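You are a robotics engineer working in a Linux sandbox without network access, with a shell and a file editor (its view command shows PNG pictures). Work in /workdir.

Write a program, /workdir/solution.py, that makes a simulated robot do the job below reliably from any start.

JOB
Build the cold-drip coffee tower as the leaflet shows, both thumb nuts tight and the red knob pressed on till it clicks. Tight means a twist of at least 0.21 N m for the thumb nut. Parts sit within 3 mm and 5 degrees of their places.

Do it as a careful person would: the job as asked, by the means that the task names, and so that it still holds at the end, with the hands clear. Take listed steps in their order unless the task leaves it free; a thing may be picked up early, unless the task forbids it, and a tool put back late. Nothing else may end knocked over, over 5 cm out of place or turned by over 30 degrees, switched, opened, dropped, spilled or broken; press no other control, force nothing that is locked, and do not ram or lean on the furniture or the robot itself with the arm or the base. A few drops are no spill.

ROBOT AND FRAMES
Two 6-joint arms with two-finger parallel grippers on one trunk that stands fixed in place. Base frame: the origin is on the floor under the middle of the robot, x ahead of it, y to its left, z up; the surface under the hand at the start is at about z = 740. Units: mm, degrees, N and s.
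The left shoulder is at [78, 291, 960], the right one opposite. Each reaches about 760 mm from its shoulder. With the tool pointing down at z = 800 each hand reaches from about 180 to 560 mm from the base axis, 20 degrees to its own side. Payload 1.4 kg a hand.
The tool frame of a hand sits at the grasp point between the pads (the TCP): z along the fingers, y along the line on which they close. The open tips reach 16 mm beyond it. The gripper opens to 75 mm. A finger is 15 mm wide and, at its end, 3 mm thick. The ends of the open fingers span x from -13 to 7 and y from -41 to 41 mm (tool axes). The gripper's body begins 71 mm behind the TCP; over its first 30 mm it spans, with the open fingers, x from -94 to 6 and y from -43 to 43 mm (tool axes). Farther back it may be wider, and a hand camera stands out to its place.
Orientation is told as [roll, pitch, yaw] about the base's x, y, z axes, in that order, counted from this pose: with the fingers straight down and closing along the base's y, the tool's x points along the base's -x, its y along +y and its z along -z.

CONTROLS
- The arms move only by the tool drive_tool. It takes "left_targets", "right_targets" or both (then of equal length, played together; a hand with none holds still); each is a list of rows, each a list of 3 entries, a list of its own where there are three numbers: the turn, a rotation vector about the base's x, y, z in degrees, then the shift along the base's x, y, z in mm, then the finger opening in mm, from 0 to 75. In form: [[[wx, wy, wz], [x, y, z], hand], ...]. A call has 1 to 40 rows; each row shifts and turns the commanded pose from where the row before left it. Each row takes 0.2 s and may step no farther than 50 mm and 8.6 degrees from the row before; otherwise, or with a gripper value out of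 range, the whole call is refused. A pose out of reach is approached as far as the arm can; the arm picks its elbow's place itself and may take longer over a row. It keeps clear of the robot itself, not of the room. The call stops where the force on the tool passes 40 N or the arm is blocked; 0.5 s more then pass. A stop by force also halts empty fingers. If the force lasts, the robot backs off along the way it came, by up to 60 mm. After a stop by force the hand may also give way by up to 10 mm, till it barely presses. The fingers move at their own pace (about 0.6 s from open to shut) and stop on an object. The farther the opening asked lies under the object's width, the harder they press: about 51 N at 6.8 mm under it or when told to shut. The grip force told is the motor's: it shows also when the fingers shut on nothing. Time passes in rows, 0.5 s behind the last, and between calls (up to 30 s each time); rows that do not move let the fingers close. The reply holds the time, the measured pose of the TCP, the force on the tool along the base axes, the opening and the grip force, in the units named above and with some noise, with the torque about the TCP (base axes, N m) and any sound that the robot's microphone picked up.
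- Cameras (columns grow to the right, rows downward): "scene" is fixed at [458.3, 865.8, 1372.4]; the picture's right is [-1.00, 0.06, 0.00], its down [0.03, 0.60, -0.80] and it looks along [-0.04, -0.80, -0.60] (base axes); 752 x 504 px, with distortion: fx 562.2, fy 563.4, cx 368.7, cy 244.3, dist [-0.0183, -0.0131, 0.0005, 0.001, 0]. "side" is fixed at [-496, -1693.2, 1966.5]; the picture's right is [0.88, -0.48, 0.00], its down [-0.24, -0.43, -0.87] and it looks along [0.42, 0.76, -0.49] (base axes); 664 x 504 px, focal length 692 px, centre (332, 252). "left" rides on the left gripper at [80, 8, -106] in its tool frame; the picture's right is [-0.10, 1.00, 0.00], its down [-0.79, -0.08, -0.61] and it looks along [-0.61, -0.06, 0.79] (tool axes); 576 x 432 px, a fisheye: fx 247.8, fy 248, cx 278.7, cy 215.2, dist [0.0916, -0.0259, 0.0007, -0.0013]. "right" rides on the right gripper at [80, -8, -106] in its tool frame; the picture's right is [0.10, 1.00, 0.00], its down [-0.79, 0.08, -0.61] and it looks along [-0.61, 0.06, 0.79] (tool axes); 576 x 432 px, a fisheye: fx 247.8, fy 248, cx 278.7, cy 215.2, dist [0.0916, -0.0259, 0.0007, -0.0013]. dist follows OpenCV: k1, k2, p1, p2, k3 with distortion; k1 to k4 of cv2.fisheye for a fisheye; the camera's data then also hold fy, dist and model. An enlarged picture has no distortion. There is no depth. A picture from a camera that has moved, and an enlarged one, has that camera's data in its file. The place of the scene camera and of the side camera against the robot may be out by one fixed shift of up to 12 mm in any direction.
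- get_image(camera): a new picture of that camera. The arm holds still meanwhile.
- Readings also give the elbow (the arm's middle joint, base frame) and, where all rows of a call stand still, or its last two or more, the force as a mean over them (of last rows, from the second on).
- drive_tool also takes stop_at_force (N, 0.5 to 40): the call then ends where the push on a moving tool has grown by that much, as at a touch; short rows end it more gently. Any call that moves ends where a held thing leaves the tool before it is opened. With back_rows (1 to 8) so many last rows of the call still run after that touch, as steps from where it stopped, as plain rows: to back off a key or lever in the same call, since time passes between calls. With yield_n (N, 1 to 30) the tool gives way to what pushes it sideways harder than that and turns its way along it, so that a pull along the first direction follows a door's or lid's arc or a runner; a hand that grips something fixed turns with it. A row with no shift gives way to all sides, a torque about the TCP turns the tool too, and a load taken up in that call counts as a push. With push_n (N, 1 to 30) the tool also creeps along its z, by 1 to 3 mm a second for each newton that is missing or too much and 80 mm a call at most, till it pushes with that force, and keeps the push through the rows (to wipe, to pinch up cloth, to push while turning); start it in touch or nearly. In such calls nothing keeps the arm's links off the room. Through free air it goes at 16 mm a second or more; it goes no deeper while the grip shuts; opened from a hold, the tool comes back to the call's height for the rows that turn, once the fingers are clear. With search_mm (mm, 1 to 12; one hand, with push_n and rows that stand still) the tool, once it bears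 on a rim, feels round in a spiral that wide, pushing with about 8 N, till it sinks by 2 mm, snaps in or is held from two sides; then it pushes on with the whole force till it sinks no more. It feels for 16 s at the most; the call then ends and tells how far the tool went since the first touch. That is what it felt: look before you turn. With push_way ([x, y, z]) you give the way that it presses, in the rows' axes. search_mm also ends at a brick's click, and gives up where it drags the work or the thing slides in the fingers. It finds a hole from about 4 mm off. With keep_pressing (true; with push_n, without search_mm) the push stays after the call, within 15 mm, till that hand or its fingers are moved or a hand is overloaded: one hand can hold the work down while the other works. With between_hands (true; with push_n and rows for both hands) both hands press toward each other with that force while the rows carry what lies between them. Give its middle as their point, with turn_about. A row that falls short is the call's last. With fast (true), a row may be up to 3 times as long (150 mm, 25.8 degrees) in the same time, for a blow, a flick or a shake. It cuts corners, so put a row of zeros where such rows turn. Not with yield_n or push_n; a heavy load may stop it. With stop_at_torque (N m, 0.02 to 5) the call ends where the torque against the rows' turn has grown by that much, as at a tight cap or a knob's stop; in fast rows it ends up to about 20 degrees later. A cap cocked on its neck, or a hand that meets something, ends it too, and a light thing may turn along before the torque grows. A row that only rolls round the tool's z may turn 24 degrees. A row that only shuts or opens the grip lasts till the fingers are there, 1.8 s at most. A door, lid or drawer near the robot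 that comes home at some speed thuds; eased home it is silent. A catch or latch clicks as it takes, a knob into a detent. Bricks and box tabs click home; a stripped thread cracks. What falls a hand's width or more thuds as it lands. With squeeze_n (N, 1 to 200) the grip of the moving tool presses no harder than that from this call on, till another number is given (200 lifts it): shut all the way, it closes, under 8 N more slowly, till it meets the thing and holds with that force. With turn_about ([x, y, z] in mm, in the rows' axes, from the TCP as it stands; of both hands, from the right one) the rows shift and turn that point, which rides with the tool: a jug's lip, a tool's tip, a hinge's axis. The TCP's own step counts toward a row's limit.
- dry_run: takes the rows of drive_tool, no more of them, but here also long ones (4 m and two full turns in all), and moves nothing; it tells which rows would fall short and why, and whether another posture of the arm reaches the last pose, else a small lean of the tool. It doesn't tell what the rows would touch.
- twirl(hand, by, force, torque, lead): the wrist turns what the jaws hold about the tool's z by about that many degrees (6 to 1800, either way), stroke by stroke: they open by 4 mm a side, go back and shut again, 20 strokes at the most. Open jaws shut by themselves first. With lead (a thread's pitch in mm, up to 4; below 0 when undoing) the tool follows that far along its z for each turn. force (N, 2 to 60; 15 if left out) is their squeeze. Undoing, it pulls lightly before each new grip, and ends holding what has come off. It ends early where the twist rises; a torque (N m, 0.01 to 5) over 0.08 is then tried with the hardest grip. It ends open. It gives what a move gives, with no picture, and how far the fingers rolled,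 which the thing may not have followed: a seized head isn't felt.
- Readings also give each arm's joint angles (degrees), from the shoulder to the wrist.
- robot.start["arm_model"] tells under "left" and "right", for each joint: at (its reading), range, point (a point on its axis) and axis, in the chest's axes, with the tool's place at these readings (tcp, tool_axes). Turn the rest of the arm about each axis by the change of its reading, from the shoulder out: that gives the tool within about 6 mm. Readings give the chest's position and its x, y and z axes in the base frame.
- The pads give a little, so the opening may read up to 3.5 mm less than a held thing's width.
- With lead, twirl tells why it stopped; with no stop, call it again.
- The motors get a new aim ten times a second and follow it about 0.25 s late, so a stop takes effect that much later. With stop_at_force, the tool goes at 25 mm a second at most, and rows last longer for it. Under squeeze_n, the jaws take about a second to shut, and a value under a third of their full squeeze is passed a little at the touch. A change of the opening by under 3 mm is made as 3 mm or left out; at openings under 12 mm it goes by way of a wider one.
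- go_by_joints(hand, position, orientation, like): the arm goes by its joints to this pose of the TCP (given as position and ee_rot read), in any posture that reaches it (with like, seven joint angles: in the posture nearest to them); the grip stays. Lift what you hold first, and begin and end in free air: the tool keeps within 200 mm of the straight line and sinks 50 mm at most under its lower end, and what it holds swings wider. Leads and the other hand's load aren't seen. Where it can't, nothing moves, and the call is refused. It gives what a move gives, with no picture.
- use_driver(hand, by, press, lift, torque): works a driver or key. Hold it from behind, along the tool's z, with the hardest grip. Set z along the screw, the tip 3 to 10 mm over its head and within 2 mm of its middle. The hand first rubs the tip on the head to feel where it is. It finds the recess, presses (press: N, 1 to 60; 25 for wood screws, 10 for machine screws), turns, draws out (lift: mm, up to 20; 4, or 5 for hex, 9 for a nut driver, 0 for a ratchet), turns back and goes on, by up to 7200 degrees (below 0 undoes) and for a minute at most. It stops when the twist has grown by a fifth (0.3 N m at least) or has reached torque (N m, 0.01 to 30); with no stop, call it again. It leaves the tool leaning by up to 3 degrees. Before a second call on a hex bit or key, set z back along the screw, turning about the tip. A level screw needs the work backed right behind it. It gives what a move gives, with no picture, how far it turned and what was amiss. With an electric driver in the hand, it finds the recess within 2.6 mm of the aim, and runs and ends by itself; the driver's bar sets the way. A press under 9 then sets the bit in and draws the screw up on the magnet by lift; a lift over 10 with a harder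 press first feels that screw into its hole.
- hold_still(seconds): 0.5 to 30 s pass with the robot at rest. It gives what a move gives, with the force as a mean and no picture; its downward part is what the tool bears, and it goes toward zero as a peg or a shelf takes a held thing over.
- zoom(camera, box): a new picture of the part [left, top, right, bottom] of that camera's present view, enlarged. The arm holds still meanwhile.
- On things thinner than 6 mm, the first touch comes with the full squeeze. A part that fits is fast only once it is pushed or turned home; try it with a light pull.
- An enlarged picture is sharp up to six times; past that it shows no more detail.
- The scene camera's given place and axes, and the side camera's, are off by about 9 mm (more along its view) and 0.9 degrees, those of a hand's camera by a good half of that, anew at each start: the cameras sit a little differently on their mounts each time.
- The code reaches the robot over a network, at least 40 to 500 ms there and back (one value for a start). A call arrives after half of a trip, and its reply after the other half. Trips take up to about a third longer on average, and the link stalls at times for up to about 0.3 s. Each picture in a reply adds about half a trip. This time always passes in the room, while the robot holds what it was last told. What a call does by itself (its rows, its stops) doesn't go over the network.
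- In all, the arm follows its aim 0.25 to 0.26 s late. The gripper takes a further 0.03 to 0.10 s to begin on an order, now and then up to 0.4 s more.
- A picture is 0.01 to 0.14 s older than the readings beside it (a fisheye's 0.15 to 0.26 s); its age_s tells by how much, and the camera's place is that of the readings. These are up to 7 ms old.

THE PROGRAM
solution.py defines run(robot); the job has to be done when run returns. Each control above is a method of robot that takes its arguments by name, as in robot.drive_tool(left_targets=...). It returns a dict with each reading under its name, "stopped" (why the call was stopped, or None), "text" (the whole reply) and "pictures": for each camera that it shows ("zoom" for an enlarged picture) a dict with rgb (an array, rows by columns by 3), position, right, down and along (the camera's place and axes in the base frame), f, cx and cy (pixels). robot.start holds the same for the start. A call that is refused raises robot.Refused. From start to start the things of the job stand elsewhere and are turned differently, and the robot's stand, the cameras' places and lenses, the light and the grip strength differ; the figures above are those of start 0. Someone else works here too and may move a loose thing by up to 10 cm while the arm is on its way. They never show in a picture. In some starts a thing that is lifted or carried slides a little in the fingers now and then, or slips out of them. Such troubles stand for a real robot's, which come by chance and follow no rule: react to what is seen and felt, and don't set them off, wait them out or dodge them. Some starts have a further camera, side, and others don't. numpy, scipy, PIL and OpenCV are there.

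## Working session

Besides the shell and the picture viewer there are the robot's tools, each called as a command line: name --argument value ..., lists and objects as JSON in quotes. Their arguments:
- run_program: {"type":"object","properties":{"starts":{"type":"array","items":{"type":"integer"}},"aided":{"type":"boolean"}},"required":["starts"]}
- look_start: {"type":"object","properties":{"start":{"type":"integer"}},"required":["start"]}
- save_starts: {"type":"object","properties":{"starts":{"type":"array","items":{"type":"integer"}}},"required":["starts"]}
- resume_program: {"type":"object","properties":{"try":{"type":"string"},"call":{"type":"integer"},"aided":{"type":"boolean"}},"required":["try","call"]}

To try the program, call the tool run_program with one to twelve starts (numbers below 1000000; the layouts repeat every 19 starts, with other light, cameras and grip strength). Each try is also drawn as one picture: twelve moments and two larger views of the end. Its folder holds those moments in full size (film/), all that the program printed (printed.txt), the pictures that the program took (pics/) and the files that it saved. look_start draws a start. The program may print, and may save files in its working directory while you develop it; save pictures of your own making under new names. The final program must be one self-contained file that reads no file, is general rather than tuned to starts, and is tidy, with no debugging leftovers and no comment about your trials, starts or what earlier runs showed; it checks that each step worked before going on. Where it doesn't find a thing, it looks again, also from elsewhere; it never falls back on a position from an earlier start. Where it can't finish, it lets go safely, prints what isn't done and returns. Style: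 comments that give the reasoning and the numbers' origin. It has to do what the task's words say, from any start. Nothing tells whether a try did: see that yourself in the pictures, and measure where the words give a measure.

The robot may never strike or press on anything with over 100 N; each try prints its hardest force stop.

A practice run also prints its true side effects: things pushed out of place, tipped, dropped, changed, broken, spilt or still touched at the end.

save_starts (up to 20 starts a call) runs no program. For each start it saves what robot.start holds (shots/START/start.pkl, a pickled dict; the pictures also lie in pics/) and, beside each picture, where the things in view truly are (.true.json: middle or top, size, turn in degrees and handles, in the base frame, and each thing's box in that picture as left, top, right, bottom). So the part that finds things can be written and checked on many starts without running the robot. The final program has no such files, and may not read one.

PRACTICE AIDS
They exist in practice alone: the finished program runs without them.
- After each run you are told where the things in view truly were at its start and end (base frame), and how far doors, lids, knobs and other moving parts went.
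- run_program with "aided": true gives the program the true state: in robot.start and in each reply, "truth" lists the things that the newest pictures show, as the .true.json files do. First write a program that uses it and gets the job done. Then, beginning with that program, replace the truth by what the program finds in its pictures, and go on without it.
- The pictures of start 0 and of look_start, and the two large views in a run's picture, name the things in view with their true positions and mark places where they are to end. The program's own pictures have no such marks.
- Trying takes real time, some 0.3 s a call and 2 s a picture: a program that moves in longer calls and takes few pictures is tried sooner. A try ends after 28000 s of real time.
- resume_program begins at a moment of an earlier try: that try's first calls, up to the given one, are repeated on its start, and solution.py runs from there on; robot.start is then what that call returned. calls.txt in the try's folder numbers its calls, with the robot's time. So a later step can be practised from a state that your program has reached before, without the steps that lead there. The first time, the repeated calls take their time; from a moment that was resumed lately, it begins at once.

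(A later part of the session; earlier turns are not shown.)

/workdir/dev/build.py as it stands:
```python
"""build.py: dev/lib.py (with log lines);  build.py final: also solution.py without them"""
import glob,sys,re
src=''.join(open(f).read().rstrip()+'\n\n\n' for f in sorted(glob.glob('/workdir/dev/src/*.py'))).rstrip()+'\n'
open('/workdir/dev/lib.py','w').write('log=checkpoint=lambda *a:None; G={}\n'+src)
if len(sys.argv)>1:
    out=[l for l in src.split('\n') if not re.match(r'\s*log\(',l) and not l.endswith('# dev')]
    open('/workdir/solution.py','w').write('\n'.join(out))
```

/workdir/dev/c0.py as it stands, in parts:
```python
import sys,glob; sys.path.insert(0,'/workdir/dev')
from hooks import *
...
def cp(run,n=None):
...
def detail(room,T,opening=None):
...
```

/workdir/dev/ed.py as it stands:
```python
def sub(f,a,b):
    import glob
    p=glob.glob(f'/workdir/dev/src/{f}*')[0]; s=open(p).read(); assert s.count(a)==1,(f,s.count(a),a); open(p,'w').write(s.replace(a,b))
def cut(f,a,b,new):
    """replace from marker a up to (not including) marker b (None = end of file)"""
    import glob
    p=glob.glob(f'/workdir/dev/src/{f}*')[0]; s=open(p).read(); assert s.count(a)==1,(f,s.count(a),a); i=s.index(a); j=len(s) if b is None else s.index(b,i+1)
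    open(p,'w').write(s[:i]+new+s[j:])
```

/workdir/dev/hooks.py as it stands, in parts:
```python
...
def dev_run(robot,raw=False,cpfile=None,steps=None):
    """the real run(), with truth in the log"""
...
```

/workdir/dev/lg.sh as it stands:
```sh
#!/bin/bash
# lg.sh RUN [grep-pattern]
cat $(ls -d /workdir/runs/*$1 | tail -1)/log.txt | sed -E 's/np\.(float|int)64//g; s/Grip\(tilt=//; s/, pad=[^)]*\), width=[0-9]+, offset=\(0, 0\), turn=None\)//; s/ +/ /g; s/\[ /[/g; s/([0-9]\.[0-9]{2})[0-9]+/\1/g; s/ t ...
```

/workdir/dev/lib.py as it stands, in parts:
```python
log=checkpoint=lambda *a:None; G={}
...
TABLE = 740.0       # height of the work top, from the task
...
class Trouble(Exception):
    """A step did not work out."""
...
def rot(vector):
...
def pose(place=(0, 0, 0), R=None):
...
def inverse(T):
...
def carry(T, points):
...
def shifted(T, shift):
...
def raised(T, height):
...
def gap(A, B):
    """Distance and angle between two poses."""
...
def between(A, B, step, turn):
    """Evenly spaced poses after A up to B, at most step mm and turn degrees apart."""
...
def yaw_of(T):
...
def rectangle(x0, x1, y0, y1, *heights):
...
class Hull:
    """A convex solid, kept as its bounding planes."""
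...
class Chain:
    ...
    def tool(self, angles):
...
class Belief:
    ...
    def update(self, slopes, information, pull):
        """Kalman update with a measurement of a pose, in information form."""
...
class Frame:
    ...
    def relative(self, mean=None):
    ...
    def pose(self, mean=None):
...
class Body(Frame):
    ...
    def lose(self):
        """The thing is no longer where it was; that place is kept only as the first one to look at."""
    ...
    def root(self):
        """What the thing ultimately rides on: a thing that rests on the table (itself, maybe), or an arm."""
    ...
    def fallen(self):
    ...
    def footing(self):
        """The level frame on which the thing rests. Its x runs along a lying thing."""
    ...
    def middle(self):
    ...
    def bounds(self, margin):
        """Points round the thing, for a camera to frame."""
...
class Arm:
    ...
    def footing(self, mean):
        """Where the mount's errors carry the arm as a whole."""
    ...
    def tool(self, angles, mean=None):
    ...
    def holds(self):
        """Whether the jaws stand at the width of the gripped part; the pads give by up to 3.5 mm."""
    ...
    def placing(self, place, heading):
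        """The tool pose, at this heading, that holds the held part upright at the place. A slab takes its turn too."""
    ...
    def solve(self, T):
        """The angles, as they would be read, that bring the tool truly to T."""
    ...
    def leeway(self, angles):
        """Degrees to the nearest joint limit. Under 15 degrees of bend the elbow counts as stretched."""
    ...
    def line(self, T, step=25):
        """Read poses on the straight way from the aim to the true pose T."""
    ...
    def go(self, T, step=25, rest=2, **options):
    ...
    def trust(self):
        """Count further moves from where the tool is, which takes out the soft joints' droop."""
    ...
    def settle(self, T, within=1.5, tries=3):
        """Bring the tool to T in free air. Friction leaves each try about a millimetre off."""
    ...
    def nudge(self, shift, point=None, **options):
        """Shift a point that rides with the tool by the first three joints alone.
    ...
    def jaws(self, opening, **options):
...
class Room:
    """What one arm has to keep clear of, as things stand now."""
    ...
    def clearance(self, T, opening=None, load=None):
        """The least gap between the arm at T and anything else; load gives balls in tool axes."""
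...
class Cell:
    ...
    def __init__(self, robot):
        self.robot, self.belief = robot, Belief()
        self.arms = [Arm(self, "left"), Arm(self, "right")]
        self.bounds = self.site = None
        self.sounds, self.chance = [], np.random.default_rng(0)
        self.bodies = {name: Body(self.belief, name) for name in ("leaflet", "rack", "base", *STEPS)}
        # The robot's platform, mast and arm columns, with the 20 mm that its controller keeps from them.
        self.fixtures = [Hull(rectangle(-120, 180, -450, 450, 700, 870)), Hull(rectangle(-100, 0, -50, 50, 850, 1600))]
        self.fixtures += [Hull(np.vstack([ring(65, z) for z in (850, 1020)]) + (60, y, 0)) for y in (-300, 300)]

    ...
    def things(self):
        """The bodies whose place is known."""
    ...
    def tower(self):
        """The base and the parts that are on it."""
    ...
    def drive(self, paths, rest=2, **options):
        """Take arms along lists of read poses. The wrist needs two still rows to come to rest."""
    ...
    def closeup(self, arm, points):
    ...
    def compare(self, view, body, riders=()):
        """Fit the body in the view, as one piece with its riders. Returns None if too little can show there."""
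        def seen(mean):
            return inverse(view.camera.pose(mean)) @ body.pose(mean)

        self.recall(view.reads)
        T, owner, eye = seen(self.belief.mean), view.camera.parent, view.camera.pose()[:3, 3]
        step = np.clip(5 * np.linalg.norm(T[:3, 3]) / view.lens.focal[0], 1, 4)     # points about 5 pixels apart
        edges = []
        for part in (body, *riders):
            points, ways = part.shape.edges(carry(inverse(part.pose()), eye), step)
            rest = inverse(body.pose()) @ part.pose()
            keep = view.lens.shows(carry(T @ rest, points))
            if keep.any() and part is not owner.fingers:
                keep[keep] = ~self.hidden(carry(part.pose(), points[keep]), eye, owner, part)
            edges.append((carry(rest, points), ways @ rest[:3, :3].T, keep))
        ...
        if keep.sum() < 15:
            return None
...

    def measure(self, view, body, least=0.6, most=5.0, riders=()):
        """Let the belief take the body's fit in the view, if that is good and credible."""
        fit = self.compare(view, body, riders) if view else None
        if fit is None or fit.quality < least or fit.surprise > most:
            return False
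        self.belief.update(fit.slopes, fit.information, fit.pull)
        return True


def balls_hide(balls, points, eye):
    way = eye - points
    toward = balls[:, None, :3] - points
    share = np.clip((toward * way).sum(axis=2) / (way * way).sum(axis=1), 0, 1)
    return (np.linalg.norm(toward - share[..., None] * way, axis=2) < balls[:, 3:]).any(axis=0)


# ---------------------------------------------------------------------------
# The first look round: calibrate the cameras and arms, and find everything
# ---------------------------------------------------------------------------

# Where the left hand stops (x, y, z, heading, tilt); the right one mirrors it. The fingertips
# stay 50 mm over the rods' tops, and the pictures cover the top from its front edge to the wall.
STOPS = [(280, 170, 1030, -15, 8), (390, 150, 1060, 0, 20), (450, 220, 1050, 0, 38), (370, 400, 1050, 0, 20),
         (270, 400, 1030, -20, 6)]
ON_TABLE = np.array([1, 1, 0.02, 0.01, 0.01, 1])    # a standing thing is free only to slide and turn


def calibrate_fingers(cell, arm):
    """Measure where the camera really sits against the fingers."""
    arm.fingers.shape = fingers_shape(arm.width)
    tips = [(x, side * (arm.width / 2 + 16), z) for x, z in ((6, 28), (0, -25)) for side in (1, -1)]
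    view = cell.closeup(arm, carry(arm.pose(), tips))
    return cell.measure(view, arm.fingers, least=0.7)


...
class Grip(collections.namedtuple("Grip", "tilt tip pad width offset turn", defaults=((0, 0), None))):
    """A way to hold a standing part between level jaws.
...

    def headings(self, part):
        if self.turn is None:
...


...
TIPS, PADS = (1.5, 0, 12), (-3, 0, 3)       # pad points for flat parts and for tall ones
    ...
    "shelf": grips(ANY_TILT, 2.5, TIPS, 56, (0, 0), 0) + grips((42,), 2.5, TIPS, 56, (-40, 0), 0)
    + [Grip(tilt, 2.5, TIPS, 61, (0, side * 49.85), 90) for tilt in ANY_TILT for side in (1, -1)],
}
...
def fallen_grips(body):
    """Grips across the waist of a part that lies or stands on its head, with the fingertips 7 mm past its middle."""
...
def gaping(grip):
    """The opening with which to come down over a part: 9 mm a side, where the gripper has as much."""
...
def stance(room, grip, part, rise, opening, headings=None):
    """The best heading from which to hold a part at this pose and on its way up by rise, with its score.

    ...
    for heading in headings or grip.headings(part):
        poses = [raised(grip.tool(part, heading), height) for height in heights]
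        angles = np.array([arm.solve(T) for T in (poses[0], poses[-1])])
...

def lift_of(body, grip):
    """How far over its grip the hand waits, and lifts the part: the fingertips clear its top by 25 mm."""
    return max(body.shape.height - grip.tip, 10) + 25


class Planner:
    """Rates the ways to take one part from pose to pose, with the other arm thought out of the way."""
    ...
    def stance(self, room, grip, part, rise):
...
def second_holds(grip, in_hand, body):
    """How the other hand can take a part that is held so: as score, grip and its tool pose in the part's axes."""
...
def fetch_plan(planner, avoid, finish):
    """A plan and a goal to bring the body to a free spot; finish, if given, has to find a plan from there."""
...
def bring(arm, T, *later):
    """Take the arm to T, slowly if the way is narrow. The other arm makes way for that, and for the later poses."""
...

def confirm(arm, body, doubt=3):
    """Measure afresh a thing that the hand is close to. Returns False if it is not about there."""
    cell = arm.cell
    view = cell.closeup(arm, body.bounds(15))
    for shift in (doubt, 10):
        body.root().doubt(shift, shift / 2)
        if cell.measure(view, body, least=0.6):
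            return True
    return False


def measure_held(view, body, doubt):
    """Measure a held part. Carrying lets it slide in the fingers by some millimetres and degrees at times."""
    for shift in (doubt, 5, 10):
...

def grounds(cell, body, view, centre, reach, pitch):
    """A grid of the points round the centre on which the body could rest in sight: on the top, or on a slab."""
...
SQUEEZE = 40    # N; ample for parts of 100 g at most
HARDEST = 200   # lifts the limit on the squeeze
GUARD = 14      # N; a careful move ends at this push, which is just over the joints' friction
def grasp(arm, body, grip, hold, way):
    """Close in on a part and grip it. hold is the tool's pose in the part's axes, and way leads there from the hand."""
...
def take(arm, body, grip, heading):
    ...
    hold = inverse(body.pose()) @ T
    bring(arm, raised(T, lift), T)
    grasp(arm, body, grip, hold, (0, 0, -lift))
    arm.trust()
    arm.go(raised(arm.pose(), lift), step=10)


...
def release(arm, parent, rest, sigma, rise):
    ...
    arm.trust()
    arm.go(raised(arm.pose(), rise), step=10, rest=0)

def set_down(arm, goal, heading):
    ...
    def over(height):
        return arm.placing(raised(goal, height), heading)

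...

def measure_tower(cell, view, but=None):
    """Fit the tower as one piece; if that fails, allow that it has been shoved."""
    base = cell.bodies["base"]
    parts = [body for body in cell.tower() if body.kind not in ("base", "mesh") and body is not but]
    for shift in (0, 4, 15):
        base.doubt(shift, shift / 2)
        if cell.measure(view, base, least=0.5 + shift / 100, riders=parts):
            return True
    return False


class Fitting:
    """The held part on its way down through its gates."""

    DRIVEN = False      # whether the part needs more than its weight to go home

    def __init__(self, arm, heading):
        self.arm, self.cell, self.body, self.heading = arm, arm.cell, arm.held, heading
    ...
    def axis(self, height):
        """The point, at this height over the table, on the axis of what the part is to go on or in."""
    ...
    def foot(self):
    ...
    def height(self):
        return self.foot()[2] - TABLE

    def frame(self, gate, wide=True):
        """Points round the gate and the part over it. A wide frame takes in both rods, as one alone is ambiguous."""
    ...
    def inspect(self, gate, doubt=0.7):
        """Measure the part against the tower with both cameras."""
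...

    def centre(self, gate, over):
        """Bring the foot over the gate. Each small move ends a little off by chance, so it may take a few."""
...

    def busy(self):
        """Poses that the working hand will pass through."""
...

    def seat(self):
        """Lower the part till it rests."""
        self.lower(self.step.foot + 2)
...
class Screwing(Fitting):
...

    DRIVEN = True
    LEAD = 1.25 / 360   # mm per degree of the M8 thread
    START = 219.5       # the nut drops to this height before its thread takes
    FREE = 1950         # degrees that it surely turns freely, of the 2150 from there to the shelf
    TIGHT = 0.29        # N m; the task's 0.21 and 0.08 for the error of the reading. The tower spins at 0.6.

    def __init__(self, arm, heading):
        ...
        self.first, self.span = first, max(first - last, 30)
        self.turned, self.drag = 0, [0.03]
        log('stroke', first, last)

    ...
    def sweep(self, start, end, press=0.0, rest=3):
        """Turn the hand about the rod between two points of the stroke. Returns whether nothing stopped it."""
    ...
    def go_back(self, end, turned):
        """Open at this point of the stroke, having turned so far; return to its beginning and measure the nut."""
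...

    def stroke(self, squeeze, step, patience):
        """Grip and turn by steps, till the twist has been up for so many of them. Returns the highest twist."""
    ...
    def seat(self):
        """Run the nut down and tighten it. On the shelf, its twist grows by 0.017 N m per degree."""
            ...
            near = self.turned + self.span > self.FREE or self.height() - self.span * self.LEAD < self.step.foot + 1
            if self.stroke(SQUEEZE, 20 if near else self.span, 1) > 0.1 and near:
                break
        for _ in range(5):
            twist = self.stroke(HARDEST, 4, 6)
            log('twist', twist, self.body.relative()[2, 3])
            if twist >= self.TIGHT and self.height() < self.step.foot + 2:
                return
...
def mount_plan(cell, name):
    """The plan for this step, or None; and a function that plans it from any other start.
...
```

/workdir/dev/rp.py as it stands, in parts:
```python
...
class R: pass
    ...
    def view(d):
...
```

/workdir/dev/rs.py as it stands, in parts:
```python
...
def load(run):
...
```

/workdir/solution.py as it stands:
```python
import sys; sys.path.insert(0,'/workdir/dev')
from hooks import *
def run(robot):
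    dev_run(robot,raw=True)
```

```bash
cd /workdir; cp -r dev/src dev/src_ctx8; cat > /tmp/e1.py <<'E'
import sys; sys.path.insert(0,'/workdir/dev')
from ed import *
sub('60','''        step = np.clip(5 * np.linalg.norm(T[:3, 3]) / view.lens.focal[0], 1, 4)     # points about 5 pixels apart
''','''        nearest = min(np.linalg.norm(carry(T, point)) for point in ((0, 0, 0), (0, 0, body.shape.height)))
        step = np.clip(5 * nearest / view.lens.focal[0], 1, 4)      # points about 5 pixels apart
''')
cut('60','    def measure(self, view, body','def balls_hide','''    def measure(self, view, body, least=0.6, most=5.0, riders=()):
        """Let the belief take the body's fit in the view, if that is good and credible. Returns its quality, or 0."""
        fit = self.compare(view, body, riders) if view else None
        if fit is None or fit.quality < least or fit.surprise > most:
            return 0
        self.belief.update(fit.slopes, fit.information, fit.pull)
        return fit.quality

    def remeasure(self, view, body, doubts, least, riders=()):
        """Measure a thing that may be well off its place, under one doubt after another. Returns whether it was seen.

        A true fit mostly has a quality over 0.8, so the search goes on till then, and the best fit is kept.
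        A wide search also finds false fits more easily, so each further doubt has to earn 0.05 more.
        """
        belief = self.belief
        start = belief.mean.copy()
        best = (least, start, belief.cov.copy())
        for level, doubt in enumerate(doubts):
            doubt()
            wide = belief.cov.copy()
            quality = self.measure(view, body, 0.3, riders=riders)
            if quality and level:       # the edges were drawn for the old place, so a second fit is truer
                belief.cov = wide.copy()
                quality = self.measure(view, body, 0.3, riders=riders)
            if quality - 0.05 * level > best[0]:
                best = (quality - 0.05 * level, belief.mean, belief.cov)
            belief.mean, belief.cov = start.copy(), wide
            if quality > 0.8:
                break
        belief.mean, belief.cov = best[1:]
        return best[0] > least


''')
cut('72','def confirm(','def grounds','''def confirm(arm, body, doubt=3):
    """Measure afresh a thing that the hand is close to. Returns False if it is not about there."""
    doubts = [functools.partial(body.root().doubt, shift, shift / 2) for shift in (doubt, 10)]
    return arm.cell.remeasure(arm.cell.closeup(arm, body.bounds(15)), body, doubts, 0.55)


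def measure_held(view, body, doubt):
    """Measure a held part. Carrying lets it slide in the fingers by some millimetres and degrees at times."""
    doubts = [functools.partial(body.doubt_grip, shift, 1.5 * shift) for shift in (doubt, 5, 10)]
    return body.parent.cell.remeasure(view, body, doubts, 0.42)


''')
cut('80','def measure_tower','class Fitting','''def measure_tower(cell, view, but=None):
    """Fit the tower as one piece. A poor fit may be the camera's fault, or the tower may have been shoved."""
    if view is None:
        return False
    base = cell.bodies["base"]
    parts = [body for body in cell.tower() if body.kind not in ("base", "mesh") and body is not but]
    shifts = ((base, 0), (view.camera.parent, 4), (base, 4), (base, 15))
    return cell.remeasure(view, base, [functools.partial(who.doubt, mm, mm / 2) for who, mm in shifts], 0.5, parts)


''')
sub('80','''    DRIVEN = False      # whether the part needs more than its weight to go home
''','''    DRIVEN = False      # whether the part needs more than its weight to go home
    SINK = 7            # mm to go through a gate at first; a rod's tip tapers over 3 of them
''')
sub('80','''        return self.foot()[2] - TABLE

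''','''        return (self.foot() - self.axis(0))[2]

''')
cut('80','    def centre(self','    def busy(','''    def centre(self, target):
        """Bring the foot to this point. Each small move ends a little off by chance, so it may take a few."""
        for _ in range(5):
            miss = target - self.foot()
            if np.linalg.norm(miss * (1, 1, 0.3)) < 0.5:
                return
            self.arm.nudge(miss * 0.8, self.foot())
            log('centre', self.foot() - target)

    def square(self, gate):
        """Bring the part upright just over the gate, as the cameras see it. A degree moves a shelf's holes by 1 mm."""
        limit = 0.5 if self.body.shape.slab else 1.3
        for count in range(3):
            distance, angle = gap(self.arm.pose(), self.tool(gate + 4))
            if distance < 4 and angle < limit + 0.3 * count:
                break
            self.arm.settle(self.tool(gate + 4), within=min(limit, 1), tries=2)
            self.inspect(gate)

    def enter(self, gate):
        """Take the foot through a gate. A part that lands on the rim is lifted again, never forced.

        The fits may err the same way each time, so further tries spiral outward, to 1.5 mm.
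        """
        sink = min(self.SINK, gate - self.step.foot + 1)
        for count in range(10):
            aside = rot((0, 0, 137 * count)) @ (0.5 * np.sqrt(count), 0, 0)
            self.square(gate)
            self.centre(self.axis(gate + 2) + aside)
            self.arm.nudge(self.axis(gate - sink) + aside - self.foot(), self.foot(), stop_at_force=GUARD)
            log('down', self.foot() - self.axis(gate), self.arm.force)
            self.inspect(gate)
            depth = gate - self.height()
            if depth > max(2.2, sink - 3) and np.linalg.norm(self.foot() - self.axis(gate - depth)) < 4:
                return
            self.arm.nudge((0, 0, sink + 3.5), self.foot())
            self.inspect(gate)
        raise Trouble(f"the {self.body.kind} does not go in")

    def lower(self, height):
        """Go on down what guides the part, to this height.

        A jam bends the soft wrist and tips the tower well before the force shows it. So the
        hand goes down in stages, and back again if it lags in one.
        """
        arm = self.arm
        for _ in range(3):
            arm.trust()
            path = arm.line(self.tool(height), 5)
            for first in range(0, len(path), 3):
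                start = arm.aim
                stopped = self.cell.drive({arm: path[first:first + 3]}, stop_at_force=GUARD)["stopped"]
                log('lowering', self.foot() - self.axis(0), (arm.read - arm.aim)[:3, 3], arm.force)
                if (stopped or (arm.read - arm.aim)[2, 3] > 7) and self.height() > height + 2.5:
                    self.cell.drive({arm: between(arm.aim, start, 5, 6)})
                    raise Trouble(f"the {self.body.kind} sticks on its way down")
            if self.height() < height + 2.5:
                return

''')
sub('80','''    DRIVEN = True
    LEAD''','''    DRIVEN = True
    SINK = 4.5
    LEAD''')
sub('80','''    TIGHT = 0.29        # N m; the task's 0.21 and 0.08 for the error of the reading. The tower spins at 0.6.
''','''    TIGHT = 0.26        # N m; the task's 0.21 and 0.05 for the error of the readings. From 0.3 on the tower may spin.
''')
sub('80','''        self.turned, self.drag = 0, [0.03]
''','''        self.turned, self.drag, self.twists = 0, [0.03], [0, 0]
''')
cut('80','    def stroke(','    def seat(self):\n        """Run','''    def tight(self):
        """One reading of the twist scatters by 0.03 N m, so the two highest count."""
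        return np.mean(sorted(self.twists)[-2:]) >= self.TIGHT

    def stroke(self, squeeze, step, patience):
        """Grip and turn by steps, till the twist has been up for so many of them. Returns whether it was."""
        arm, end, twists = self.arm, 0, [0]
        arm.jaws(0, squeeze_n=squeeze)
        if not arm.holds():
            arm.jaws(38)
            self.body.lose()
            raise Trouble("the nut is not on its rod")
        # A twist that falls again means that the pads slip or the tower spins.
        while end < self.span and sum(twist > 0.1 for twist in twists) < patience and twists[-1] > max(twists) - 0.1:
            # For a second after a turn, the wrist's own friction still shows in the twist.
            last, end = end, min(end + step, self.span)
            if not self.sweep(last, end, *((2.5, 8) if squeeze == HARDEST else (1, 3))):
                break
            twists.append(arm.twist - np.median(self.drag))
            if twists[-1] < 0.1:
                self.drag.append(arm.twist)
            elif squeeze == HARDEST:
                self.twists.append(twists[-1])
                if self.tight():
                    break
        self.go_back(end, end)
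        return max(twists) > 0.1

''')
sub('80','''            if self.stroke(SQUEEZE, 20 if near else self.span, 1) > 0.1 and near:''','''            if self.stroke(SQUEEZE, 20 if near else self.span, 1) and near:''')
sub('80','''            twist = self.stroke(HARDEST, 4, 6)
            log('twist', twist, self.body.relative()[2, 3])
            if twist >= self.TIGHT and self.height()''','''            self.stroke(HARDEST, 4, 6)
            log('twist', np.round(sorted(self.twists)[-3:], 2), self.body.relative()[2, 3])
            if self.tight() and self.height()''')
sub('70','Grip(tilt, 2.5, TIPS, 61, (0, side * 49.85), 90)','Grip(tilt, 2.5, TIPS, 62, (0, side * 49), 90)')
E
python3 /tmp/e1.py && python3 dev/build.py && cat > dev/q12.py <<'E'
import sys; sys.path.insert(0,'/workdir/dev')
from c0 import *
cell,tag,_=cp('032_start27'); body=[b for b in cell.things() if b.kind=='nut' and b.parent is None][0]
print(body.pose()[:3,3],cell.bounds,[(b.name,b.pose()[:2,3].round()) for b in cell.things() if b.parent is None])
for arm in cell.arms:
    room=Room(arm,[body],alone=True)
    for tilt in (-45,-35,-22,-10,0,10,20,32,42,50):
        g=Grip(tilt,4.5,TIPS,28); out=[]
        for h in range(-180,180,15):
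            T=raised(g.tool(body.pose(),h),4); T2=raised(T,31); lw=min(arm.leeway(arm.solve(x)) for x in (T,T2))
            if lw>2: out.append(f'{h}:{lw:.0f}/{room.clearance(T,46):.0f}/{room.clearance(T2,46):.0f}')
        print(arm.side,tilt,' '.join(out))
E
python3 dev/q12.py
```

```text
[182.73 190.24 739.96] (np.float64(139.0), np.float64(539.0), np.float64(-629.0), np.float64(361.0)) [('leaflet', array([ 539., -369.])), ('rack', array([573.,  94.])), ('base', array([305.,   4.])), ('nut 2', array([183., 190.])), ('reservoir', array([ 452., -169.])), ('lid', array([423.,  80.])), ('knob', array([ 290., -420.]))]
left -45 -180:8/-85/-85 -165:19/-85/-85 -150:29/-89/-85 -135:39/-93/-85 -120:39/-96/-85 -105:32/-72/-77 -90:27/-46/-46 -75:23/-34/-34 -60:20/-40/-35 -45:19/-41/-33 -30:20/-23/-18 -15:22/-10/-10 0:25/-9/-3 15:30/-10/-10 30:36/-15/-15 45:42/-20/-20 60:33/-23/-23 75:23/-34/-34 90:12/-46/-46
left -35 -180:4/-84/-85 -165:14/-84/-85 -150:24/-84/-85 -135:33/-84/-85 -120:40/-83/-85 -105:40/-76/-76 -90:35/-46/-46 -75:32/-36/-33 -60:29/-32/-36 -45:28/-49/-44 -30:29/-25/-27 -15:30/-10/-10 0:34/-3/-3 15:38/-10/-10 30:43/-15/-15 45:36/-20/-20 60:27/-24/-24 75:18/-36/-33 90:8/-46/-46
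left -22 -165:10/-84/-65 -150:18/-84/-65 -135:25/-84/-65 -120:32/-84/-65 -105:37/-75/-65 -90:42/-46/-46 -75:43/-39/-34 -60:41/-30/-28 -45:40/-38/-32 -30:41/-19/-15 -15:42/-9/-9 0:43/-3/-3 15:39/-9/-9 30:34/-15/-15 45:28/-20/-20 60:20/-30/-28 75:13/-39/-34 90:5/-46/-46
left -10 -180:2/-77/-53 -165:10/-78/-55 -150:15/-78/-55 -135:20/-78/-55 -120:25/-77/-49 -105:29/-70/-49 -90:32/-46/-44 -75:35/-42/-37 -60:36/-36/-32 -45:37/-27/-27 -30:37/-16/-16 -15:35/-9/-9 0:33/-2/-2 15:30/-9/-9 30:26/-16/-16 45:22/-27/-27 60:17/-36/-32 75:12/-42/-37 90:6/-46/-44
left 0 -165:8/-67/-47 -150:15/-69/-47 -135:17/-68/-47 -120:20/-63/-44 -105:22/-63/-40 -90:24/-46/-39 -75:26/-45/-39 -60:26/-42/-36 -45:27/-35/-30 -30:27/-26/-25 -15:26/-14/-14 0:25/-8/-3 15:23/-14/-14 30:21/-26/-25 45:18/-35/-30 60:16/-42/-36 75:13/-45/-39
left 10 -150:13/-60/-42 -135:17/-60/-42 -120:17/-58/-39 -105:17/-51/-38 -90:17/-46/-39 -75:17/-47/-40 -60:17/-46/-40 -45:17/-44/-36 -30:17/-37/-29 -15:17/-28/-24 0:17/-26/-15 15:17/-28/-24 30:17/-37/-29 45:17/-44/-36 60:17/-46/-40 75:7/-47/-40
left 20 -135:17/-52/-37 -120:16/-52/-36 -105:13/-48/-36 -90:11/-46/-39 -75:9/-50/-43 -60:8/-51/-43 -45:7/-50/-41 -30:7/-48/-36 -15:8/-48/-31 0:10/-48/-22 15:12/-48/-31 30:15/-48/-36 45:17/-50/-41 60:11/-51/-43
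left 32 -120:17/-45/-32 -105:11/-44/-35 -90:5/-46/-39 0:3/-77/-46 15:9/-77/-46 30:15/-77/-46 45:12/-77/-47
left 42 -120:4/-40/-28 -105:12/-41/-34 -90:3/-46/-44 15:9/-84/-71 30:14/-84/-71
left 50 -105:9/-38/-33 -90:4/-46/-45 15:11/-84/-85 30:2/-84/-85
right -45 -180:28/-85/-85 -165:13/-85/-85 -45:8/-29/-44 -30:30/-38/-29
right -35 -180:31/-84/-85 -165:12/-84/-85 -45:8/-34/-20 -30:27/-19/-15
right -22 -180:26/-84/-65 -165:10/-84/-65 -45:6/-20/-20 -30:23/-15/-15 -15:12/-9/-9 165:3/-84/-72
right -10 -180:22/-77/-53 -165:7/-78/-55 -45:4/-27/-27 -30:20/-16/-16 -15:18/-9/-9 165:14/-78/-55
right 0 -180:19/-67/-47 -165:4/-67/-47 -30:17/-26/-25 -15:20/-14/-14 0:10/-8/-3 150:7/-69/-47 165:18/-67/-47
right 10 -180:15/-54/-38 -30:13/-37/-29 -15:20/-28/-24 0:20/-26/-15 15:20/-28/-24 30:20/-37/-29 45:19/-44/-36 60:19/-46/-40 75:19/-47/-40 90:19/-46/-39 105:19/-51/-38 120:20/-58/-39 135:20/-60/-42 150:20/-60/-42 165:20/-56/-38
right 20 -180:10/-44/-31 -30:7/-48/-36 -15:18/-48/-31 0:26/-48/-22 15:32/-48/-31 30:38/-48/-36 45:41/-50/-41 60:43/-51/-43 75:44/-50/-43 90:44/-46/-39 105:42/-48/-36 120:39/-52/-36 135:34/-52/-37 150:28/-52/-36 165:20/-46/-32
right 32 -15:12/-77/-46 0:30/-77/-46 15:43/-77/-46 30:53/-77/-46 45:59/-77/-47 60:63/-77/-47 75:65/-60/-46 90:64/-46/-39 105:61/-44/-35 120:55/-45/-32 135:46/-44/-30 150:34/-40/-27 165:17/-35/-25
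right 42 0:32/-84/-71 15:49/-84/-71 30:55/-84/-71 45:64/-84/-71 60:69/-84/-71 75:67/-65/-61 90:68/-46/-44 105:66/-41/-34 120:57/-40/-28 135:50/-35/-25 150:37/-31/-20 165:11/-24/-14
right 50 0:30/-84/-85 15:41/-84/-85 30:48/-84/-85 45:59/-84/-85 60:60/-84/-85 75:56/-66/-66 90:58/-46/-45 105:62/-38/-33 120:50/-34/-26 135:42/-28/-21 150:34/-21/-17
```

save_starts --starts '[46,65,84,103,122,141]'

```text
shots/46: start.pkl, pics/000_scene.true.json, pics/000_right.true.json, pics/000_left.true.json, pics/000_side.true.json
shots/65: start.pkl, pics/000_scene.true.json, pics/000_right.true.json, pics/000_left.true.json, pics/000_side.true.json
shots/84: start.pkl, pics/000_scene.true.json, pics/000_right.true.json, pics/000_left.true.json, pics/000_side.true.json
shots/103: start.pkl, pics/000_scene.true.json, pics/000_right.true.json, pics/000_left.true.json, pics/000_side.true.json
shots/122: start.pkl, pics/000_scene.true.json, pics/000_right.true.json, pics/000_left.true.json, pics/000_side.true.json
shots/141: start.pkl, pics/000_scene.true.json, pics/000_right.true.json, pics/000_left.true.json, pics/000_side.true.json
```

```bash
cd /workdir; python3 - <<'E'
import json,glob
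def things(s):
    out={}
    for f in glob.glob(f'shots/{s}/**/*.true.json',recursive=True):
        d=json.load(open(f)); d=d['things'] if isinstance(d,dict) and 'things' in d else d
        for t in d:
            c=t.get('centre') or t.get('middle'); out[(t['name'],tuple(c))]=c
    return out
for s in [8,46,65,84,103,122,141]:
    T=things(s); print(s,[(k[0],k[1][:2]) for k in T if 'base' in k[0] or 'nut' in k[0] or 'knob' in k[0]])
for s in range(19):
    T=things(s); print(s,[(k[0][-8:],k[1][:2]) for k in sorted(T,key=lambda k:k[1][0])[:2]],end='; ')
E
```

```text
8 [('dripper base', (307.0, -106.0)), ('walnut shelf', (383.0, 245.0)), ('walnut shelf', (277.0, 180.0)), ('thumb nut', (192.0, 188.0))]
46 [('dripper base', (307.0, -106.0)), ('walnut shelf', (383.0, 245.0)), ('walnut shelf', (277.0, 180.0)), ('thumb nut', (192.0, 188.0))]
65 [('dripper base', (307.0, -106.0)), ('walnut shelf', (383.0, 245.0)), ('walnut shelf', (277.0, 180.0)), ('thumb nut', (192.0, 188.0))]
84 [('dripper base', (307.0, -105.0)), ('walnut shelf', (383.0, 245.0)), ('walnut shelf', (277.0, 180.0)), ('thumb nut', (192.0, 188.0))]
103 [('dripper base', (307.0, -105.0)), ('walnut shelf', (383.0, 245.0)), ('walnut shelf', (277.0, 180.0)), ('thumb nut', (192.0, 188.0))]
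122 [('dripper base', (307.0, -106.0)), ('walnut shelf', (383.0, 245.0)), ('walnut shelf', (277.0, 180.0)), ('thumb nut', (192.0, 188.0))]
141 [('dripper base', (307.0, -105.0)), ('walnut shelf', (383.0, 245.0)), ('walnut shelf', (277.0, 180.0)), ('thumb nut', (192.0, 188.0))]
0 [('ut shelf', (212.0, 304.0)), ('h filter', (255.0, -249.0))]; 1 [('wer disc', (271.0, -357.0)), ('humb nut', (288.0, -19.0))]; 2 [('ut shelf', (240.0, 265.0)), ('wer disc', (269.0, -316.0))]; 3 [('humb nut', (283.0, 19.0)), ('lter cup', (286.0, -162.0))]; 4 [('humb nut', (243.0, 326.0)), ('wer disc', (273.0, -304.0))]; 5 [('ut shelf', (221.0, 375.0)), ('voir lid', (238.0, 235.0))]; 6 [('voir lid', (274.0, -198.0)), ('ut shelf', (293.0, 190.0))]; 7 [('humb nut', (303.0, 330.0)), ('wer disc', (354.0, 73.0))]; 8 [('humb nut', (192.0, 188.0)), ('ut shelf', (277.0, 180.0))]; 9 [('ut shelf', (269.0, -86.0)), ('h filter', (347.0, -414.0))]; 10 [('wer disc', (324.0, -67.0)), ('ut shelf', (335.0, 333.0))]; 11 [('humb nut', (249.0, 345.0)), ('h filter', (268.0, -16.0))]; 12 [('humb nut', (310.0, 327.0)), ('wer disc', (312.0, -48.0))]; 13 [('e carafe', (291.0, 48.0)), ('ut shelf', (297.0, 287.0))]; 14 [('wer disc', (217.0, -229.0)), ('voir lid', (253.0, -64.0))]; 15 [('e carafe', (211.0, -25.0)), ('humb nut', (232.0, 57.0))]; 16 [('ut shelf', (272.0, 126.0)), ('voir lid', (275.0, -46.0))]; 17 [('humb nut', (288.0, -98.0)), ('ut shelf', (295.0, 130.0))]; 18 [('t collar', (242.0, -264.0)), ('voir lid', (246.0, -128.0))]; 
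```

```bash
cd /workdir; cat > dev/q13.py <<'E'
import sys; sys.path.insert(0,'/workdir/dev')
from c0 import *
cell,tag,_=cp('032_start26'); body=[b for b in cell.things() if b.fallen()][0]
print(body.name,body.middle(),yaw_of(body.footing()),cell.bounds,[(b.name,b.pose()[:2,3].round().tolist(),round(yaw_of(b.pose())) if b.shape.slab else '') for b in cell.things() if b.parent is None and np.linalg.norm(b.pose()[:2,3]-body.middle()[:2])<200])
F=body.footing()
for arm in cell.arms[:1]:
    room=Room(arm,[body],alone=True)
    for g in fallen_grips(body):
        for h in g.headings(F):
            T=raised(g.tool(F,h),4); lw=arm.leeway(arm.solve(T))
            if lw>-5: print(g.tilt,round(h),round(lw),round(room.clearance(T,36)),detail(room,T,36))
E
python3 dev/q13.py;  W=160 dev/lg.sh 032_start26 | grep -E "SLIP|found|TROUBLE|relocate|set down" | head -8; ls runs/032_start26/v | tail -1
```

```text
long 2 [582.47 291.14 748.94] 94.59005323891466 (np.float64(229.0), np.float64(629.0), np.float64(-503.0), np.float64(487.0)) [('rack', [520.0, 297.0], -96), ('long 2', [586.0, 241.0], ''), ('shelf 1', [419.0, 395.0], 81), ('short 1', [420.0, 261.0], ''), ('shelf 2', [711.0, 281.0], 76), ('nut 1', [419.0, 200.0], '')]
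20 95 7 6 {'leaflet': 5.9, 'rack': 5.9, 'base': 5.9, 'long 2': 5.9, 'long 1': 5.9, 'carafe': 5.9, 'shelf 1': 5.9, 'cup': 5.9, 'mesh': 5.9, 'short 2': 5.9, 'short 1': 5.9, 'disc': 5.9, 'shelf 2': 5.9, 'collar': 5.9, 'nut 1': 5.9, 'nut 2': 5.9, 'reservoir': 5.9, 'valve': 5.9, 'lid': 5.9, 'knob': 5.9, 'other': 5.9, 'fix0': 5.9, 'fix1': 5.9, 'fix2': 5.9, 'fix3': 5.9, 'fix4': 5.9, 'fix5': 5.9, 'fix6': 5.9}
20 -85 16 6 {'leaflet': 5.9, 'rack': 5.9, 'base': 5.9, 'long 2': 5.9, 'long 1': 5.9, 'carafe': 5.9, 'shelf 1': 5.9, 'cup': 5.9, 'mesh': 5.9, 'short 2': 5.9, 'short 1': 5.9, 'disc': 5.9, 'shelf 2': 5.9, 'collar': 5.9, 'nut 1': 5.9, 'nut 2': 5.9, 'reservoir': 5.9, 'valve': 5.9, 'lid': 5.9, 'knob': 5.9, 'other': 5.9, 'fix0': 5.9, 'fix1': 5.9, 'fix2': 5.9, 'fix3': 5.9, 'fix4': 5.9, 'fix5': 5.9, 'fix6': 5.9}
5 95 15 6 {'leaflet': 5.9, 'rack': 5.9, 'base': 5.9, 'long 2': 5.9, 'long 1': 5.9, 'carafe': 5.9, 'shelf 1': 5.9, 'cup': 5.9, 'mesh': 5.9, 'short 2': 5.9, 'short 1': 5.9, 'disc': 5.9, 'shelf 2': 5.9, 'collar': 5.9, 'nut 1': 5.9, 'nut 2': 5.9, 'reservoir': 5.9, 'valve': 5.9, 'lid': 5.9, 'knob': 5.9, 'other': 5.9, 'fix0': 5.9, 'fix1': 5.9, 'fix2': 5.9, 'fix3': 5.9, 'fix4': 5.9, 'fix5': 5.9, 'fix6': 5.9}
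5 -85 10 6 {'leaflet': 5.9, 'rack': 5.9, 'base': 5.9, 'long 2': 5.9, 'long 1': 5.9, 'carafe': 5.9, 'shelf 1': 5.9, 'cup': 5.9, 'mesh': 5.9, 'short 2': 5.9, 'short 1': 5.9, 'disc': 5.9, 'shelf 2': 5.9, 'collar': 5.9, 'nut 1': 5.9, 'nut 2': 5.9, 'reservoir': 5.9, 'valve': 5.9, 'lid': 5.9, 'knob': 5.9, 'other': 5.9, 'fix0': 5.9, 'fix1': 5.9, 'fix2': 5.9, 'fix3': 5.9, 'fix4': 5.9, 'fix5': 5.9, 'fix6': 5.9}
42 -85 12 6 {'leaflet': 5.9, 'rack': 5.9, 'base': 5.9, 'long 2': 5.9, 'long 1': 5.9, 'carafe': 5.9, 'shelf 1': 5.9, 'cup': 5.9, 'mesh': 5.9, 'short 2': 5.9, 'short 1': 5.9, 'disc': 5.9, 'shelf 2': 5.9, 'collar': 5.9, 'nut 1': 5.9, 'nut 2': 5.9, 'reservoir': 5.9, 'valve': 5.9, 'lid': 5.9, 'knob': 5.9, 'other': 5.9, 'fix0': 5.9, 'fix1': 5.9, 'fix2': 5.9, 'fix3': 5.9, 'fix4': 5.9, 'fix5': 5.9, 'fix6': 5.9}
48 -85 8 6 {'leaflet': 5.9, 'rack': 5.9, 'base': 5.9, 'long 2': 5.9, 'long 1': 5.9, 'carafe': 5.9, 'shelf 1': 5.9, 'cup': 5.9, 'mesh': 5.9, 'short 2': 5.9, 'short 1': 5.9, 'disc': 5.9, 'shelf 2': 5.9, 'collar': 5.9, 'nut 1': 5.9, 'nut 2': 5.9, 'reservoir': 5.9, 'valve': 5.9, 'lid': 5.9, 'knob': 5.9, 'other': 5.9, 'fix0': 5.9, 'fix1': 5.9, 'fix2': 5.9, 'fix3': 5.9, 'fix4': 5.9, 'fix5': 5.9, 'fix6': 5.9}
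-10 95 16 6 {'leaflet': 5.9, 'rack': 5.9, 'base': 5.9, 'long 2': 5.9, 'long 1': 5.9, 'carafe': 5.9, 'shelf 1': 5.9, 'cup': 5.9, 'mesh': 5.9, 'short 2': 5.9, 'short 1': 5.9, 'disc': 5.9, 'shelf 2': 5.9, 'collar': 5.9, 'nut 1': 5.9, 'nut 2': 5.9, 'reservoir': 5.9, 'valve': 5.9, 'lid': 5.9, 'knob': 5.9, 'other': 5.9, 'fix0': 5.9, 'fix1': 5.9, 'fix2': 5.9, 'fix3': 5.9, 'fix4': 5.9, 'fix5': 5.9, 'fix6': 5.9}
-22 95 12 0 {'leaflet': 5.9, 'rack': 0.2, 'base': 5.9, 'long 2': 5.9, 'long 1': 5.9, 'carafe': 5.9, 'shelf 1': 5.9, 'cup': 5.9, 'mesh': 5.9, 'short 2': 5.9, 'short 1': 5.9, 'disc': 5.9, 'shelf 2': 5.9, 'collar': 5.9, 'nut 1': 5.9, 'nut 2': 5.9, 'reservoir': 5.9, 'valve': 5.9, 'lid': 5.9, 'knob': 5.9, 'other': 5.9, 'fix0': 5.9, 'fix1': 5.9, 'fix2': 5.9, 'fix3': 5.9, 'fix4': 5.9, 'fix5': 5.9, 'fix6': 5.9}
32 -85 16 6 {'leaflet': 5.9, 'rack': 5.9, 'base': 5.9, 'long 2': 5.9, 'long 1': 5.9, 'carafe': 5.9, 'shelf 1': 5.9, 'cup': 5.9, 'mesh': 5.9, 'short 2': 5.9, 'short 1': 5.9, 'disc': 5.9, 'shelf 2': 5.9, 'collar': 5.9, 'nut 1': 5.9, 'nut 2': 5.9, 'reservoir': 5.9, 'valve': 5.9, 'lid': 5.9, 'knob': 5.9, 'other': 5.9, 'fix0': 5.9, 'fix1': 5.9, 'fix2': 5.9, 'fix3': 5.9, 'fix4': 5.9, 'fix5': 5.9, 'fix6': 5.9}
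[41 r259] relocate mesh [514.05 -5.08] [400. -120.] 0.0 26.46 right (24, tip=19, (30), (30))
[63 r302] set down at [399.4 -121.41 739.72] 1.15
[66 r309] relocate disc [354.67 69.24] [340. 160.] 0.0 23.83 left (20, tip=8.5, (-30), (-30))
[82 r330] set down at [337.85 159.76 741.16] 0.91
[85 r336] relocate nut 1 [423.75 149.18] [420. 200.] 0.0 19.08 left (20, tip=4.5, (-30), (-15))
[103 r357] set down at [419.57 200.36 740.54] 0.98
[106 r365] relocate knob [428.94 -38.26] [320. -120.] 0.0 16.89 right (25, tip=3, (30), (45))
[127 r392] set down at [320.46 -117.86 740.22] 0.66
073.pkl
```

```bash
cd /workdir; W=150 dev/lg.sh 032_start26 | grep -E "SLIP|found|TROUBLE|relocate|pick up|CP" | tail -14; ls runs/032_start26/cp | tr '\n' ' '
```

```text
[232 r549] CP long 2
[232 r549] TROUBLE long 2 the long is out of reach truth [([459.0, 105.0, 790.0], -141.0, 0), ([575.0, 298.0, 748.0], -175.0, 90)] base [([297.0, 2.0,
[232 r549] CP long 2
[232 r549] TROUBLE long 2 the long is out of reach truth [([459.0, 105.0, 790.0], -141.0, 0), ([575.0, 298.0, 748.0], -175.0, 90)] base [([297.0, 2.0,
[232 r549] CP long 2
[232 r549] TROUBLE long 2 the long is out of reach truth [([459.0, 105.0, 790.0], -141.0, 0), ([575.0, 298.0, 748.0], -175.0, 90)] base [([297.0, 2.0,
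[232 r549] CP long 2
[232 r549] TROUBLE long 2 the long is out of reach truth [([459.0, 105.0, 790.0], -141.0, 0), ([575.0, 298.0, 748.0], -175.0, 90)] base [([297.0, 2.0,
[232 r549] CP long 2
[232 r549] TROUBLE long 2 the long is out of reach truth [([459.0, 105.0, 790.0], -141.0, 0), ([575.0, 298.0, 748.0], -175.0, 90)] base [([297.0, 2.0,
[232 r549] CP long 2
[232 r549] TROUBLE long 2 the long is out of reach truth [([459.0, 105.0, 790.0], -141.0, 0), ([575.0, 298.0, 748.0], -175.0, 90)] base [([297.0, 2.0,
[232 r549] CP long 2
[232 r549] TROUBLE long 2 the long is out of reach truth [([459.0, 105.0, 790.0], -141.0, 0), ([575.0, 298.0, 748.0], -175.0, 90)] base [([297.0, 2.0,
0041.pkl 0159.pkl 0162.seek 0166.examine 0232.pkl 
```

```bash
cd /workdir; cat > dev/q13.py <<'E'
import sys; sys.path.insert(0,'/workdir/dev')
from c0 import *
cell,tag,_=cp('032_start26'); 
print([(b.name,b.middle().round()) for b in cell.things() if b.fallen()])
body=[b for b in cell.things() if b.fallen()][0]
F=body.footing()
for arm in cell.arms[:1]:
    room=Room(arm,[body],alone=True)
    for g in fallen_grips(body):
        for h in g.headings(F):
            s,_=stance(room,g,F,lift_of(body,g),gaping(g),[h])
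            T=g.tool(F,h); L=lift_of(body,g)
            print(g.tilt,round(h),round(s,1),L,[round(arm.leeway(arm.solve(raised(T,z)))) for z in (4,35,L)],len(second_holds(g,inverse(T)@body.pose(),body)))
E
python3 dev/q13.py
```

```text
[('long 2', array([582., 291., 749.]))]
20 95 -inf 121.92559076449383 [7, 1, -14] 25
20 -85 -inf 121.92559076449383 [16, 12, -14] 25
5 95 -inf 121.92559076449383 [15, 11, -14] 18
5 -85 -inf 121.92559076449383 [10, 6, -14] 25
42 95 -inf 121.92559076449383 [-14, -14, -16] 25
42 -85 -inf 121.92559076449383 [12, 9, -14] 5
48 95 -inf 121.92559076449383 [-14, -14, -19] 25
48 -85 -inf 121.92559076449383 [8, 5, -14] 1
-10 95 -inf 121.92559076449383 [16, 13, -14] 0
-10 -85 -inf 121.92559076449383 [-14, -14, -14] 25
-22 95 -inf 121.92559076449383 [12, 10, -14] 0
-22 -85 -inf 121.92559076449383 [-14, -14, -14] 25
32 95 -inf 121.92559076449383 [-14, -14, -14] 25
32 -85 -inf 121.92559076449383 [16, 13, -14] 25
```

```bash
cd /workdir; cat > /tmp/e2.py <<'E'
import sys; sys.path.insert(0,'/workdir/dev')
from ed import *
sub('70','''    def headings(self, part):''','''    def lifted(self, T, height):
        """The tool pose T, so much higher. A hand that leans back rises along its fingers, away from the robot."""
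        return shifted(T, height * T[:3, 2] / T[2, 2]) if self.tilt < 0 else raised(T, height)

    def headings(self, part):''')
sub('70','poses = [raised(grip.tool(part, heading), height) for height in heights]','poses = [grip.lifted(grip.tool(part, heading), height) for height in heights]')
sub('70','''    return max(body.shape.height - grip.tip, 10) + 25
''','''    top = 2 * (body.middle() - body.footing()[:3, 3])[2] if body.fallen() else body.shape.height
    return max(top - grip.tip, 10) + 25
''')
sub('75','''    bring(arm, raised(T, lift), T)
    grasp(arm, body, grip, hold, (0, 0, -lift))
    arm.trust()
    arm.go(raised(arm.pose(), lift), step=10)
''','''    bring(arm, grip.lifted(T, lift), T)
    grasp(arm, body, grip, hold, (T - grip.lifted(T, lift))[:3, 3])
    arm.trust()
    arm.go(grip.lifted(arm.pose(), lift), step=10)
''')
sub('75','arm.go(raised(arm.pose(), rise), step=10, rest=0)','arm.go(arm.grip.lifted(arm.pose(), rise), step=10, rest=0)')
sub('75','return arm.placing(raised(goal, height), heading)','return arm.grip.lifted(arm.placing(goal, heading), height)')
sub('60','''        # The robot's platform, mast and arm columns, with the 20 mm that its controller keeps from them.
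        self.fixtures = [Hull(rectangle(-120, 180, -450, 450, 700, 870)),''','''        # The robot's platform, mast and arm columns, with most of the 20 mm that its controller keeps from them.
        self.fixtures = [Hull(rectangle(-120, 177, -450, 450, 760, 870)),''')
E
python3 /tmp/e2.py && python3 dev/build.py && cat > dev/q12.py <<'E'
import sys; sys.path.insert(0,'/workdir/dev')
from c0 import *
cell,tag,_=cp('032_start27'); body=[b for b in cell.things() if b.kind=='nut' and b.parent is None][0]
cell.fixtures[0]=Hull(rectangle(-120, 177, -450, 450, 760, 870))
t=time.time(); plan,finish=mount_plan(cell,'nut 2'); print(plan)
p,goal=fetch_plan(Planner(cell,body),(),finish); print(p and (p.score,p.arm.side,p[2:]),goal[:2,3],time.time()-t)
T=p.grip.tool(body.pose(),p.take); print(T[:3,3],p.arm.chain.tool(p.arm.solve(T))[:3,3])
E
python3 dev/q12.py; python3 dev/q13.py | head -6; grep -n "RACK_SLOTS\|on_top" dev/src/65*.py | head -5
```

```text
None
(np.float64(12.782111262026227), 'left', (Grip(tilt=-22, tip=4.5, pad=(1.5, 0, 12), width=28, offset=(0, 0), turn=None), np.int64(0), np.int64(60))) [420. -20.] 1.7847957611083984
[188.62 190.24 761.17] [195.35 184.08 759.22]
[('long 2', array([582., 291., 749.]))]
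20 95 -inf 42.07440923550625 [7, 1, -1] 25
20 -85 4.0 42.07440923550625 [16, 12, 11] 25
5 95 4.4 42.07440923550625 [15, 11, 10] 18
5 -85 0.8 42.07440923550625 [10, 6, 5] 25
42 95 -inf 42.07440923550625 [-14, -14, -14] 25
101:    rack, parts = cell.bodies["rack"], [cell.bodies[name] for name in RACK_SLOTS]
106:            body.put(rack, pose((RACK_SLOTS[body.name], 0, 10)), ON_TABLE * 0.7)
139:    allowed = cell.on_top(search.grid)
```

```bash
cd /workdir; ls runs/032_start25/cp | tr '\n' ' '; cat > solution.py <<'E'
import sys; sys.path.insert(0,'/workdir/dev')
from hooks import *
def run(robot):
    dev_run(robot,raw=True,cpfile='/workdir/runs/032_start25/cp/0114.pkl',steps=['long 1','carafe','shelf 1'])
E
```

```text
0041.pkl 0114.pkl 0191.pkl 0246.pkl 0302.pkl 0339.pkl 0381.pkl 0416.pkl 0462.pkl 0515.pkl 0547.pkl 0603.pkl 0778.pkl 0964.pkl 1032.pkl 1078.pkl 1165.pkl 
```

resume_program --try "032_start25" --call 114 --aided true

```text
start 25: the program crashed; ended at 289 s after 60 calls; force stops 0; side effects: none; picture: runs/036_start25/film.png
truly, at the start (base frame, mm): dripper base middle [361.0, -28.0, 852.0], turned 6.0 degrees; long spacer middle [582.0, 280.0, 800.0], turned -79.0 degrees; short spacer middle [601.0, 182.0, 785.0], turned -79.0 degrees; walnut shelf middle [481.0, 293.0, 746.0], turned 89.0 degrees; long spacer middle [591.0, 231.0, 800.0], turned -79.0 degrees; short spacer middle [611.0, 133.0, 785.0], turned -79.0 degrees; walnut shelf middle [293.0, 190.0, 746.0], turned 116.0 degrees; coffee carafe middle [487.0, -140.0, 777.0], turned -90.0 degrees; filter cup middle [492.0, -239.0, 773.0], turned -84.0 degrees; mesh filter middle [473.0, 136.0, 754.0], turned -79.0 degrees; shower disc middle [406.0, -217.0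, 748.0], turned -97.0 degrees; seat collar middle [371.0, -328.0, 748.0], turned -24.0 degrees; water reservoir middle [403.0, -421.0, 779.0], turned -43.0 degrees; valve rod middle [620.0, 84.0, 799.0], turned -79.0 degrees; reservoir lid middle [274.0, -198.0, 748.0], turned -26.0 degrees; thumb nut middle [521.0, 436.0, 747.0], turned 74.0 degrees
truly, at the end (base frame, mm): dripper base middle [286.0, 8.0, 852.0], turned 89.0 degrees; long spacer middle [286.0, 70.0, 808.0], turned -137.0 degrees; short spacer middle [601.0, 183.0, 785.0], turned -79.0 degrees; walnut shelf middle [481.0, 293.0, 746.0], turned 89.0 degrees; long spacer middle [285.0, -54.0, 808.0], turned -132.0 degrees; short spacer middle [610.0, 133.0, 785.0], turned -79.0 degrees; walnut shelf middle [293.0, 190.0, 746.0], turned 116.0 degrees; coffee carafe middle [487.0, -140.0, 777.0], turned -90.0 degrees; filter cup middle [492.0, -239.0, 773.0], turned -84.0 degrees; mesh filter middle [473.0, 136.0, 754.0], turned -79.0 degrees; shower disc middle [406.0, -217.0, 748.0], turned -97.0 degrees; seat collar middle [371.0, -328.0, 748.0], turned -24.0 degrees; water reservoir middle [403.0, -421.0, 779.0], turned -43.0 degrees; valve rod middle [620.0, 84.0, 799.0], turned -79.0 degrees; reservoir lid middle [274.0, -198.0, 748.0], turned -26.0 degrees; thumb nut middle [521.0, 436.0, 747.0], turned 74.0 degrees
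Traceback (most recent call last):
  File "solution.py", line 4, in run
    dev_run(robot,raw=True,cpfile='/workdir/runs/032_start25/cp/0114.pkl',steps=['long 1','carafe','shelf 1'])
    ~~~~~~~^^^^^^^^^^^^^^^^^^^^^^^^^^^^^^^^^^^^^^^^^^^^^^^^^^^^^^^^^^^^^^^^^^^^^^^^^^^^^^^^^^^^^^^^^^^^^^^^^^^
  File "/workdir/dev/hooks.py", line 138, in dev_run
    for n in (steps or names[names.index(tag):]): carry_out(cell,n); lg('DONE',n)
                                                  ~~~~~~~~~^^^^^^^^
  File "/workdir/dev/lib.py", line 2685, in carry_out
    return mount(cell, name)
  File "/workdir/dev/lib.py", line 2643, in mount
    return fitting.complete()
           ~~~~~~~~~~~~~~~~^^
  File "/workdir/dev/lib.py", line 2457, in complete
    if not (self.find() and self.in_place()):
            ~~~~~~~~~^^
  File "/workdir/dev/lib.py", line 2427, in find
    seen |= measure_tower(cell, view, but=body) and cell.measure(view, body, least=0.5)
TypeError: ufunc 'bitwise_or' not supported for the input types, and the inputs could not be safely coerced to any supported types according to the casting rule ''safe''
```

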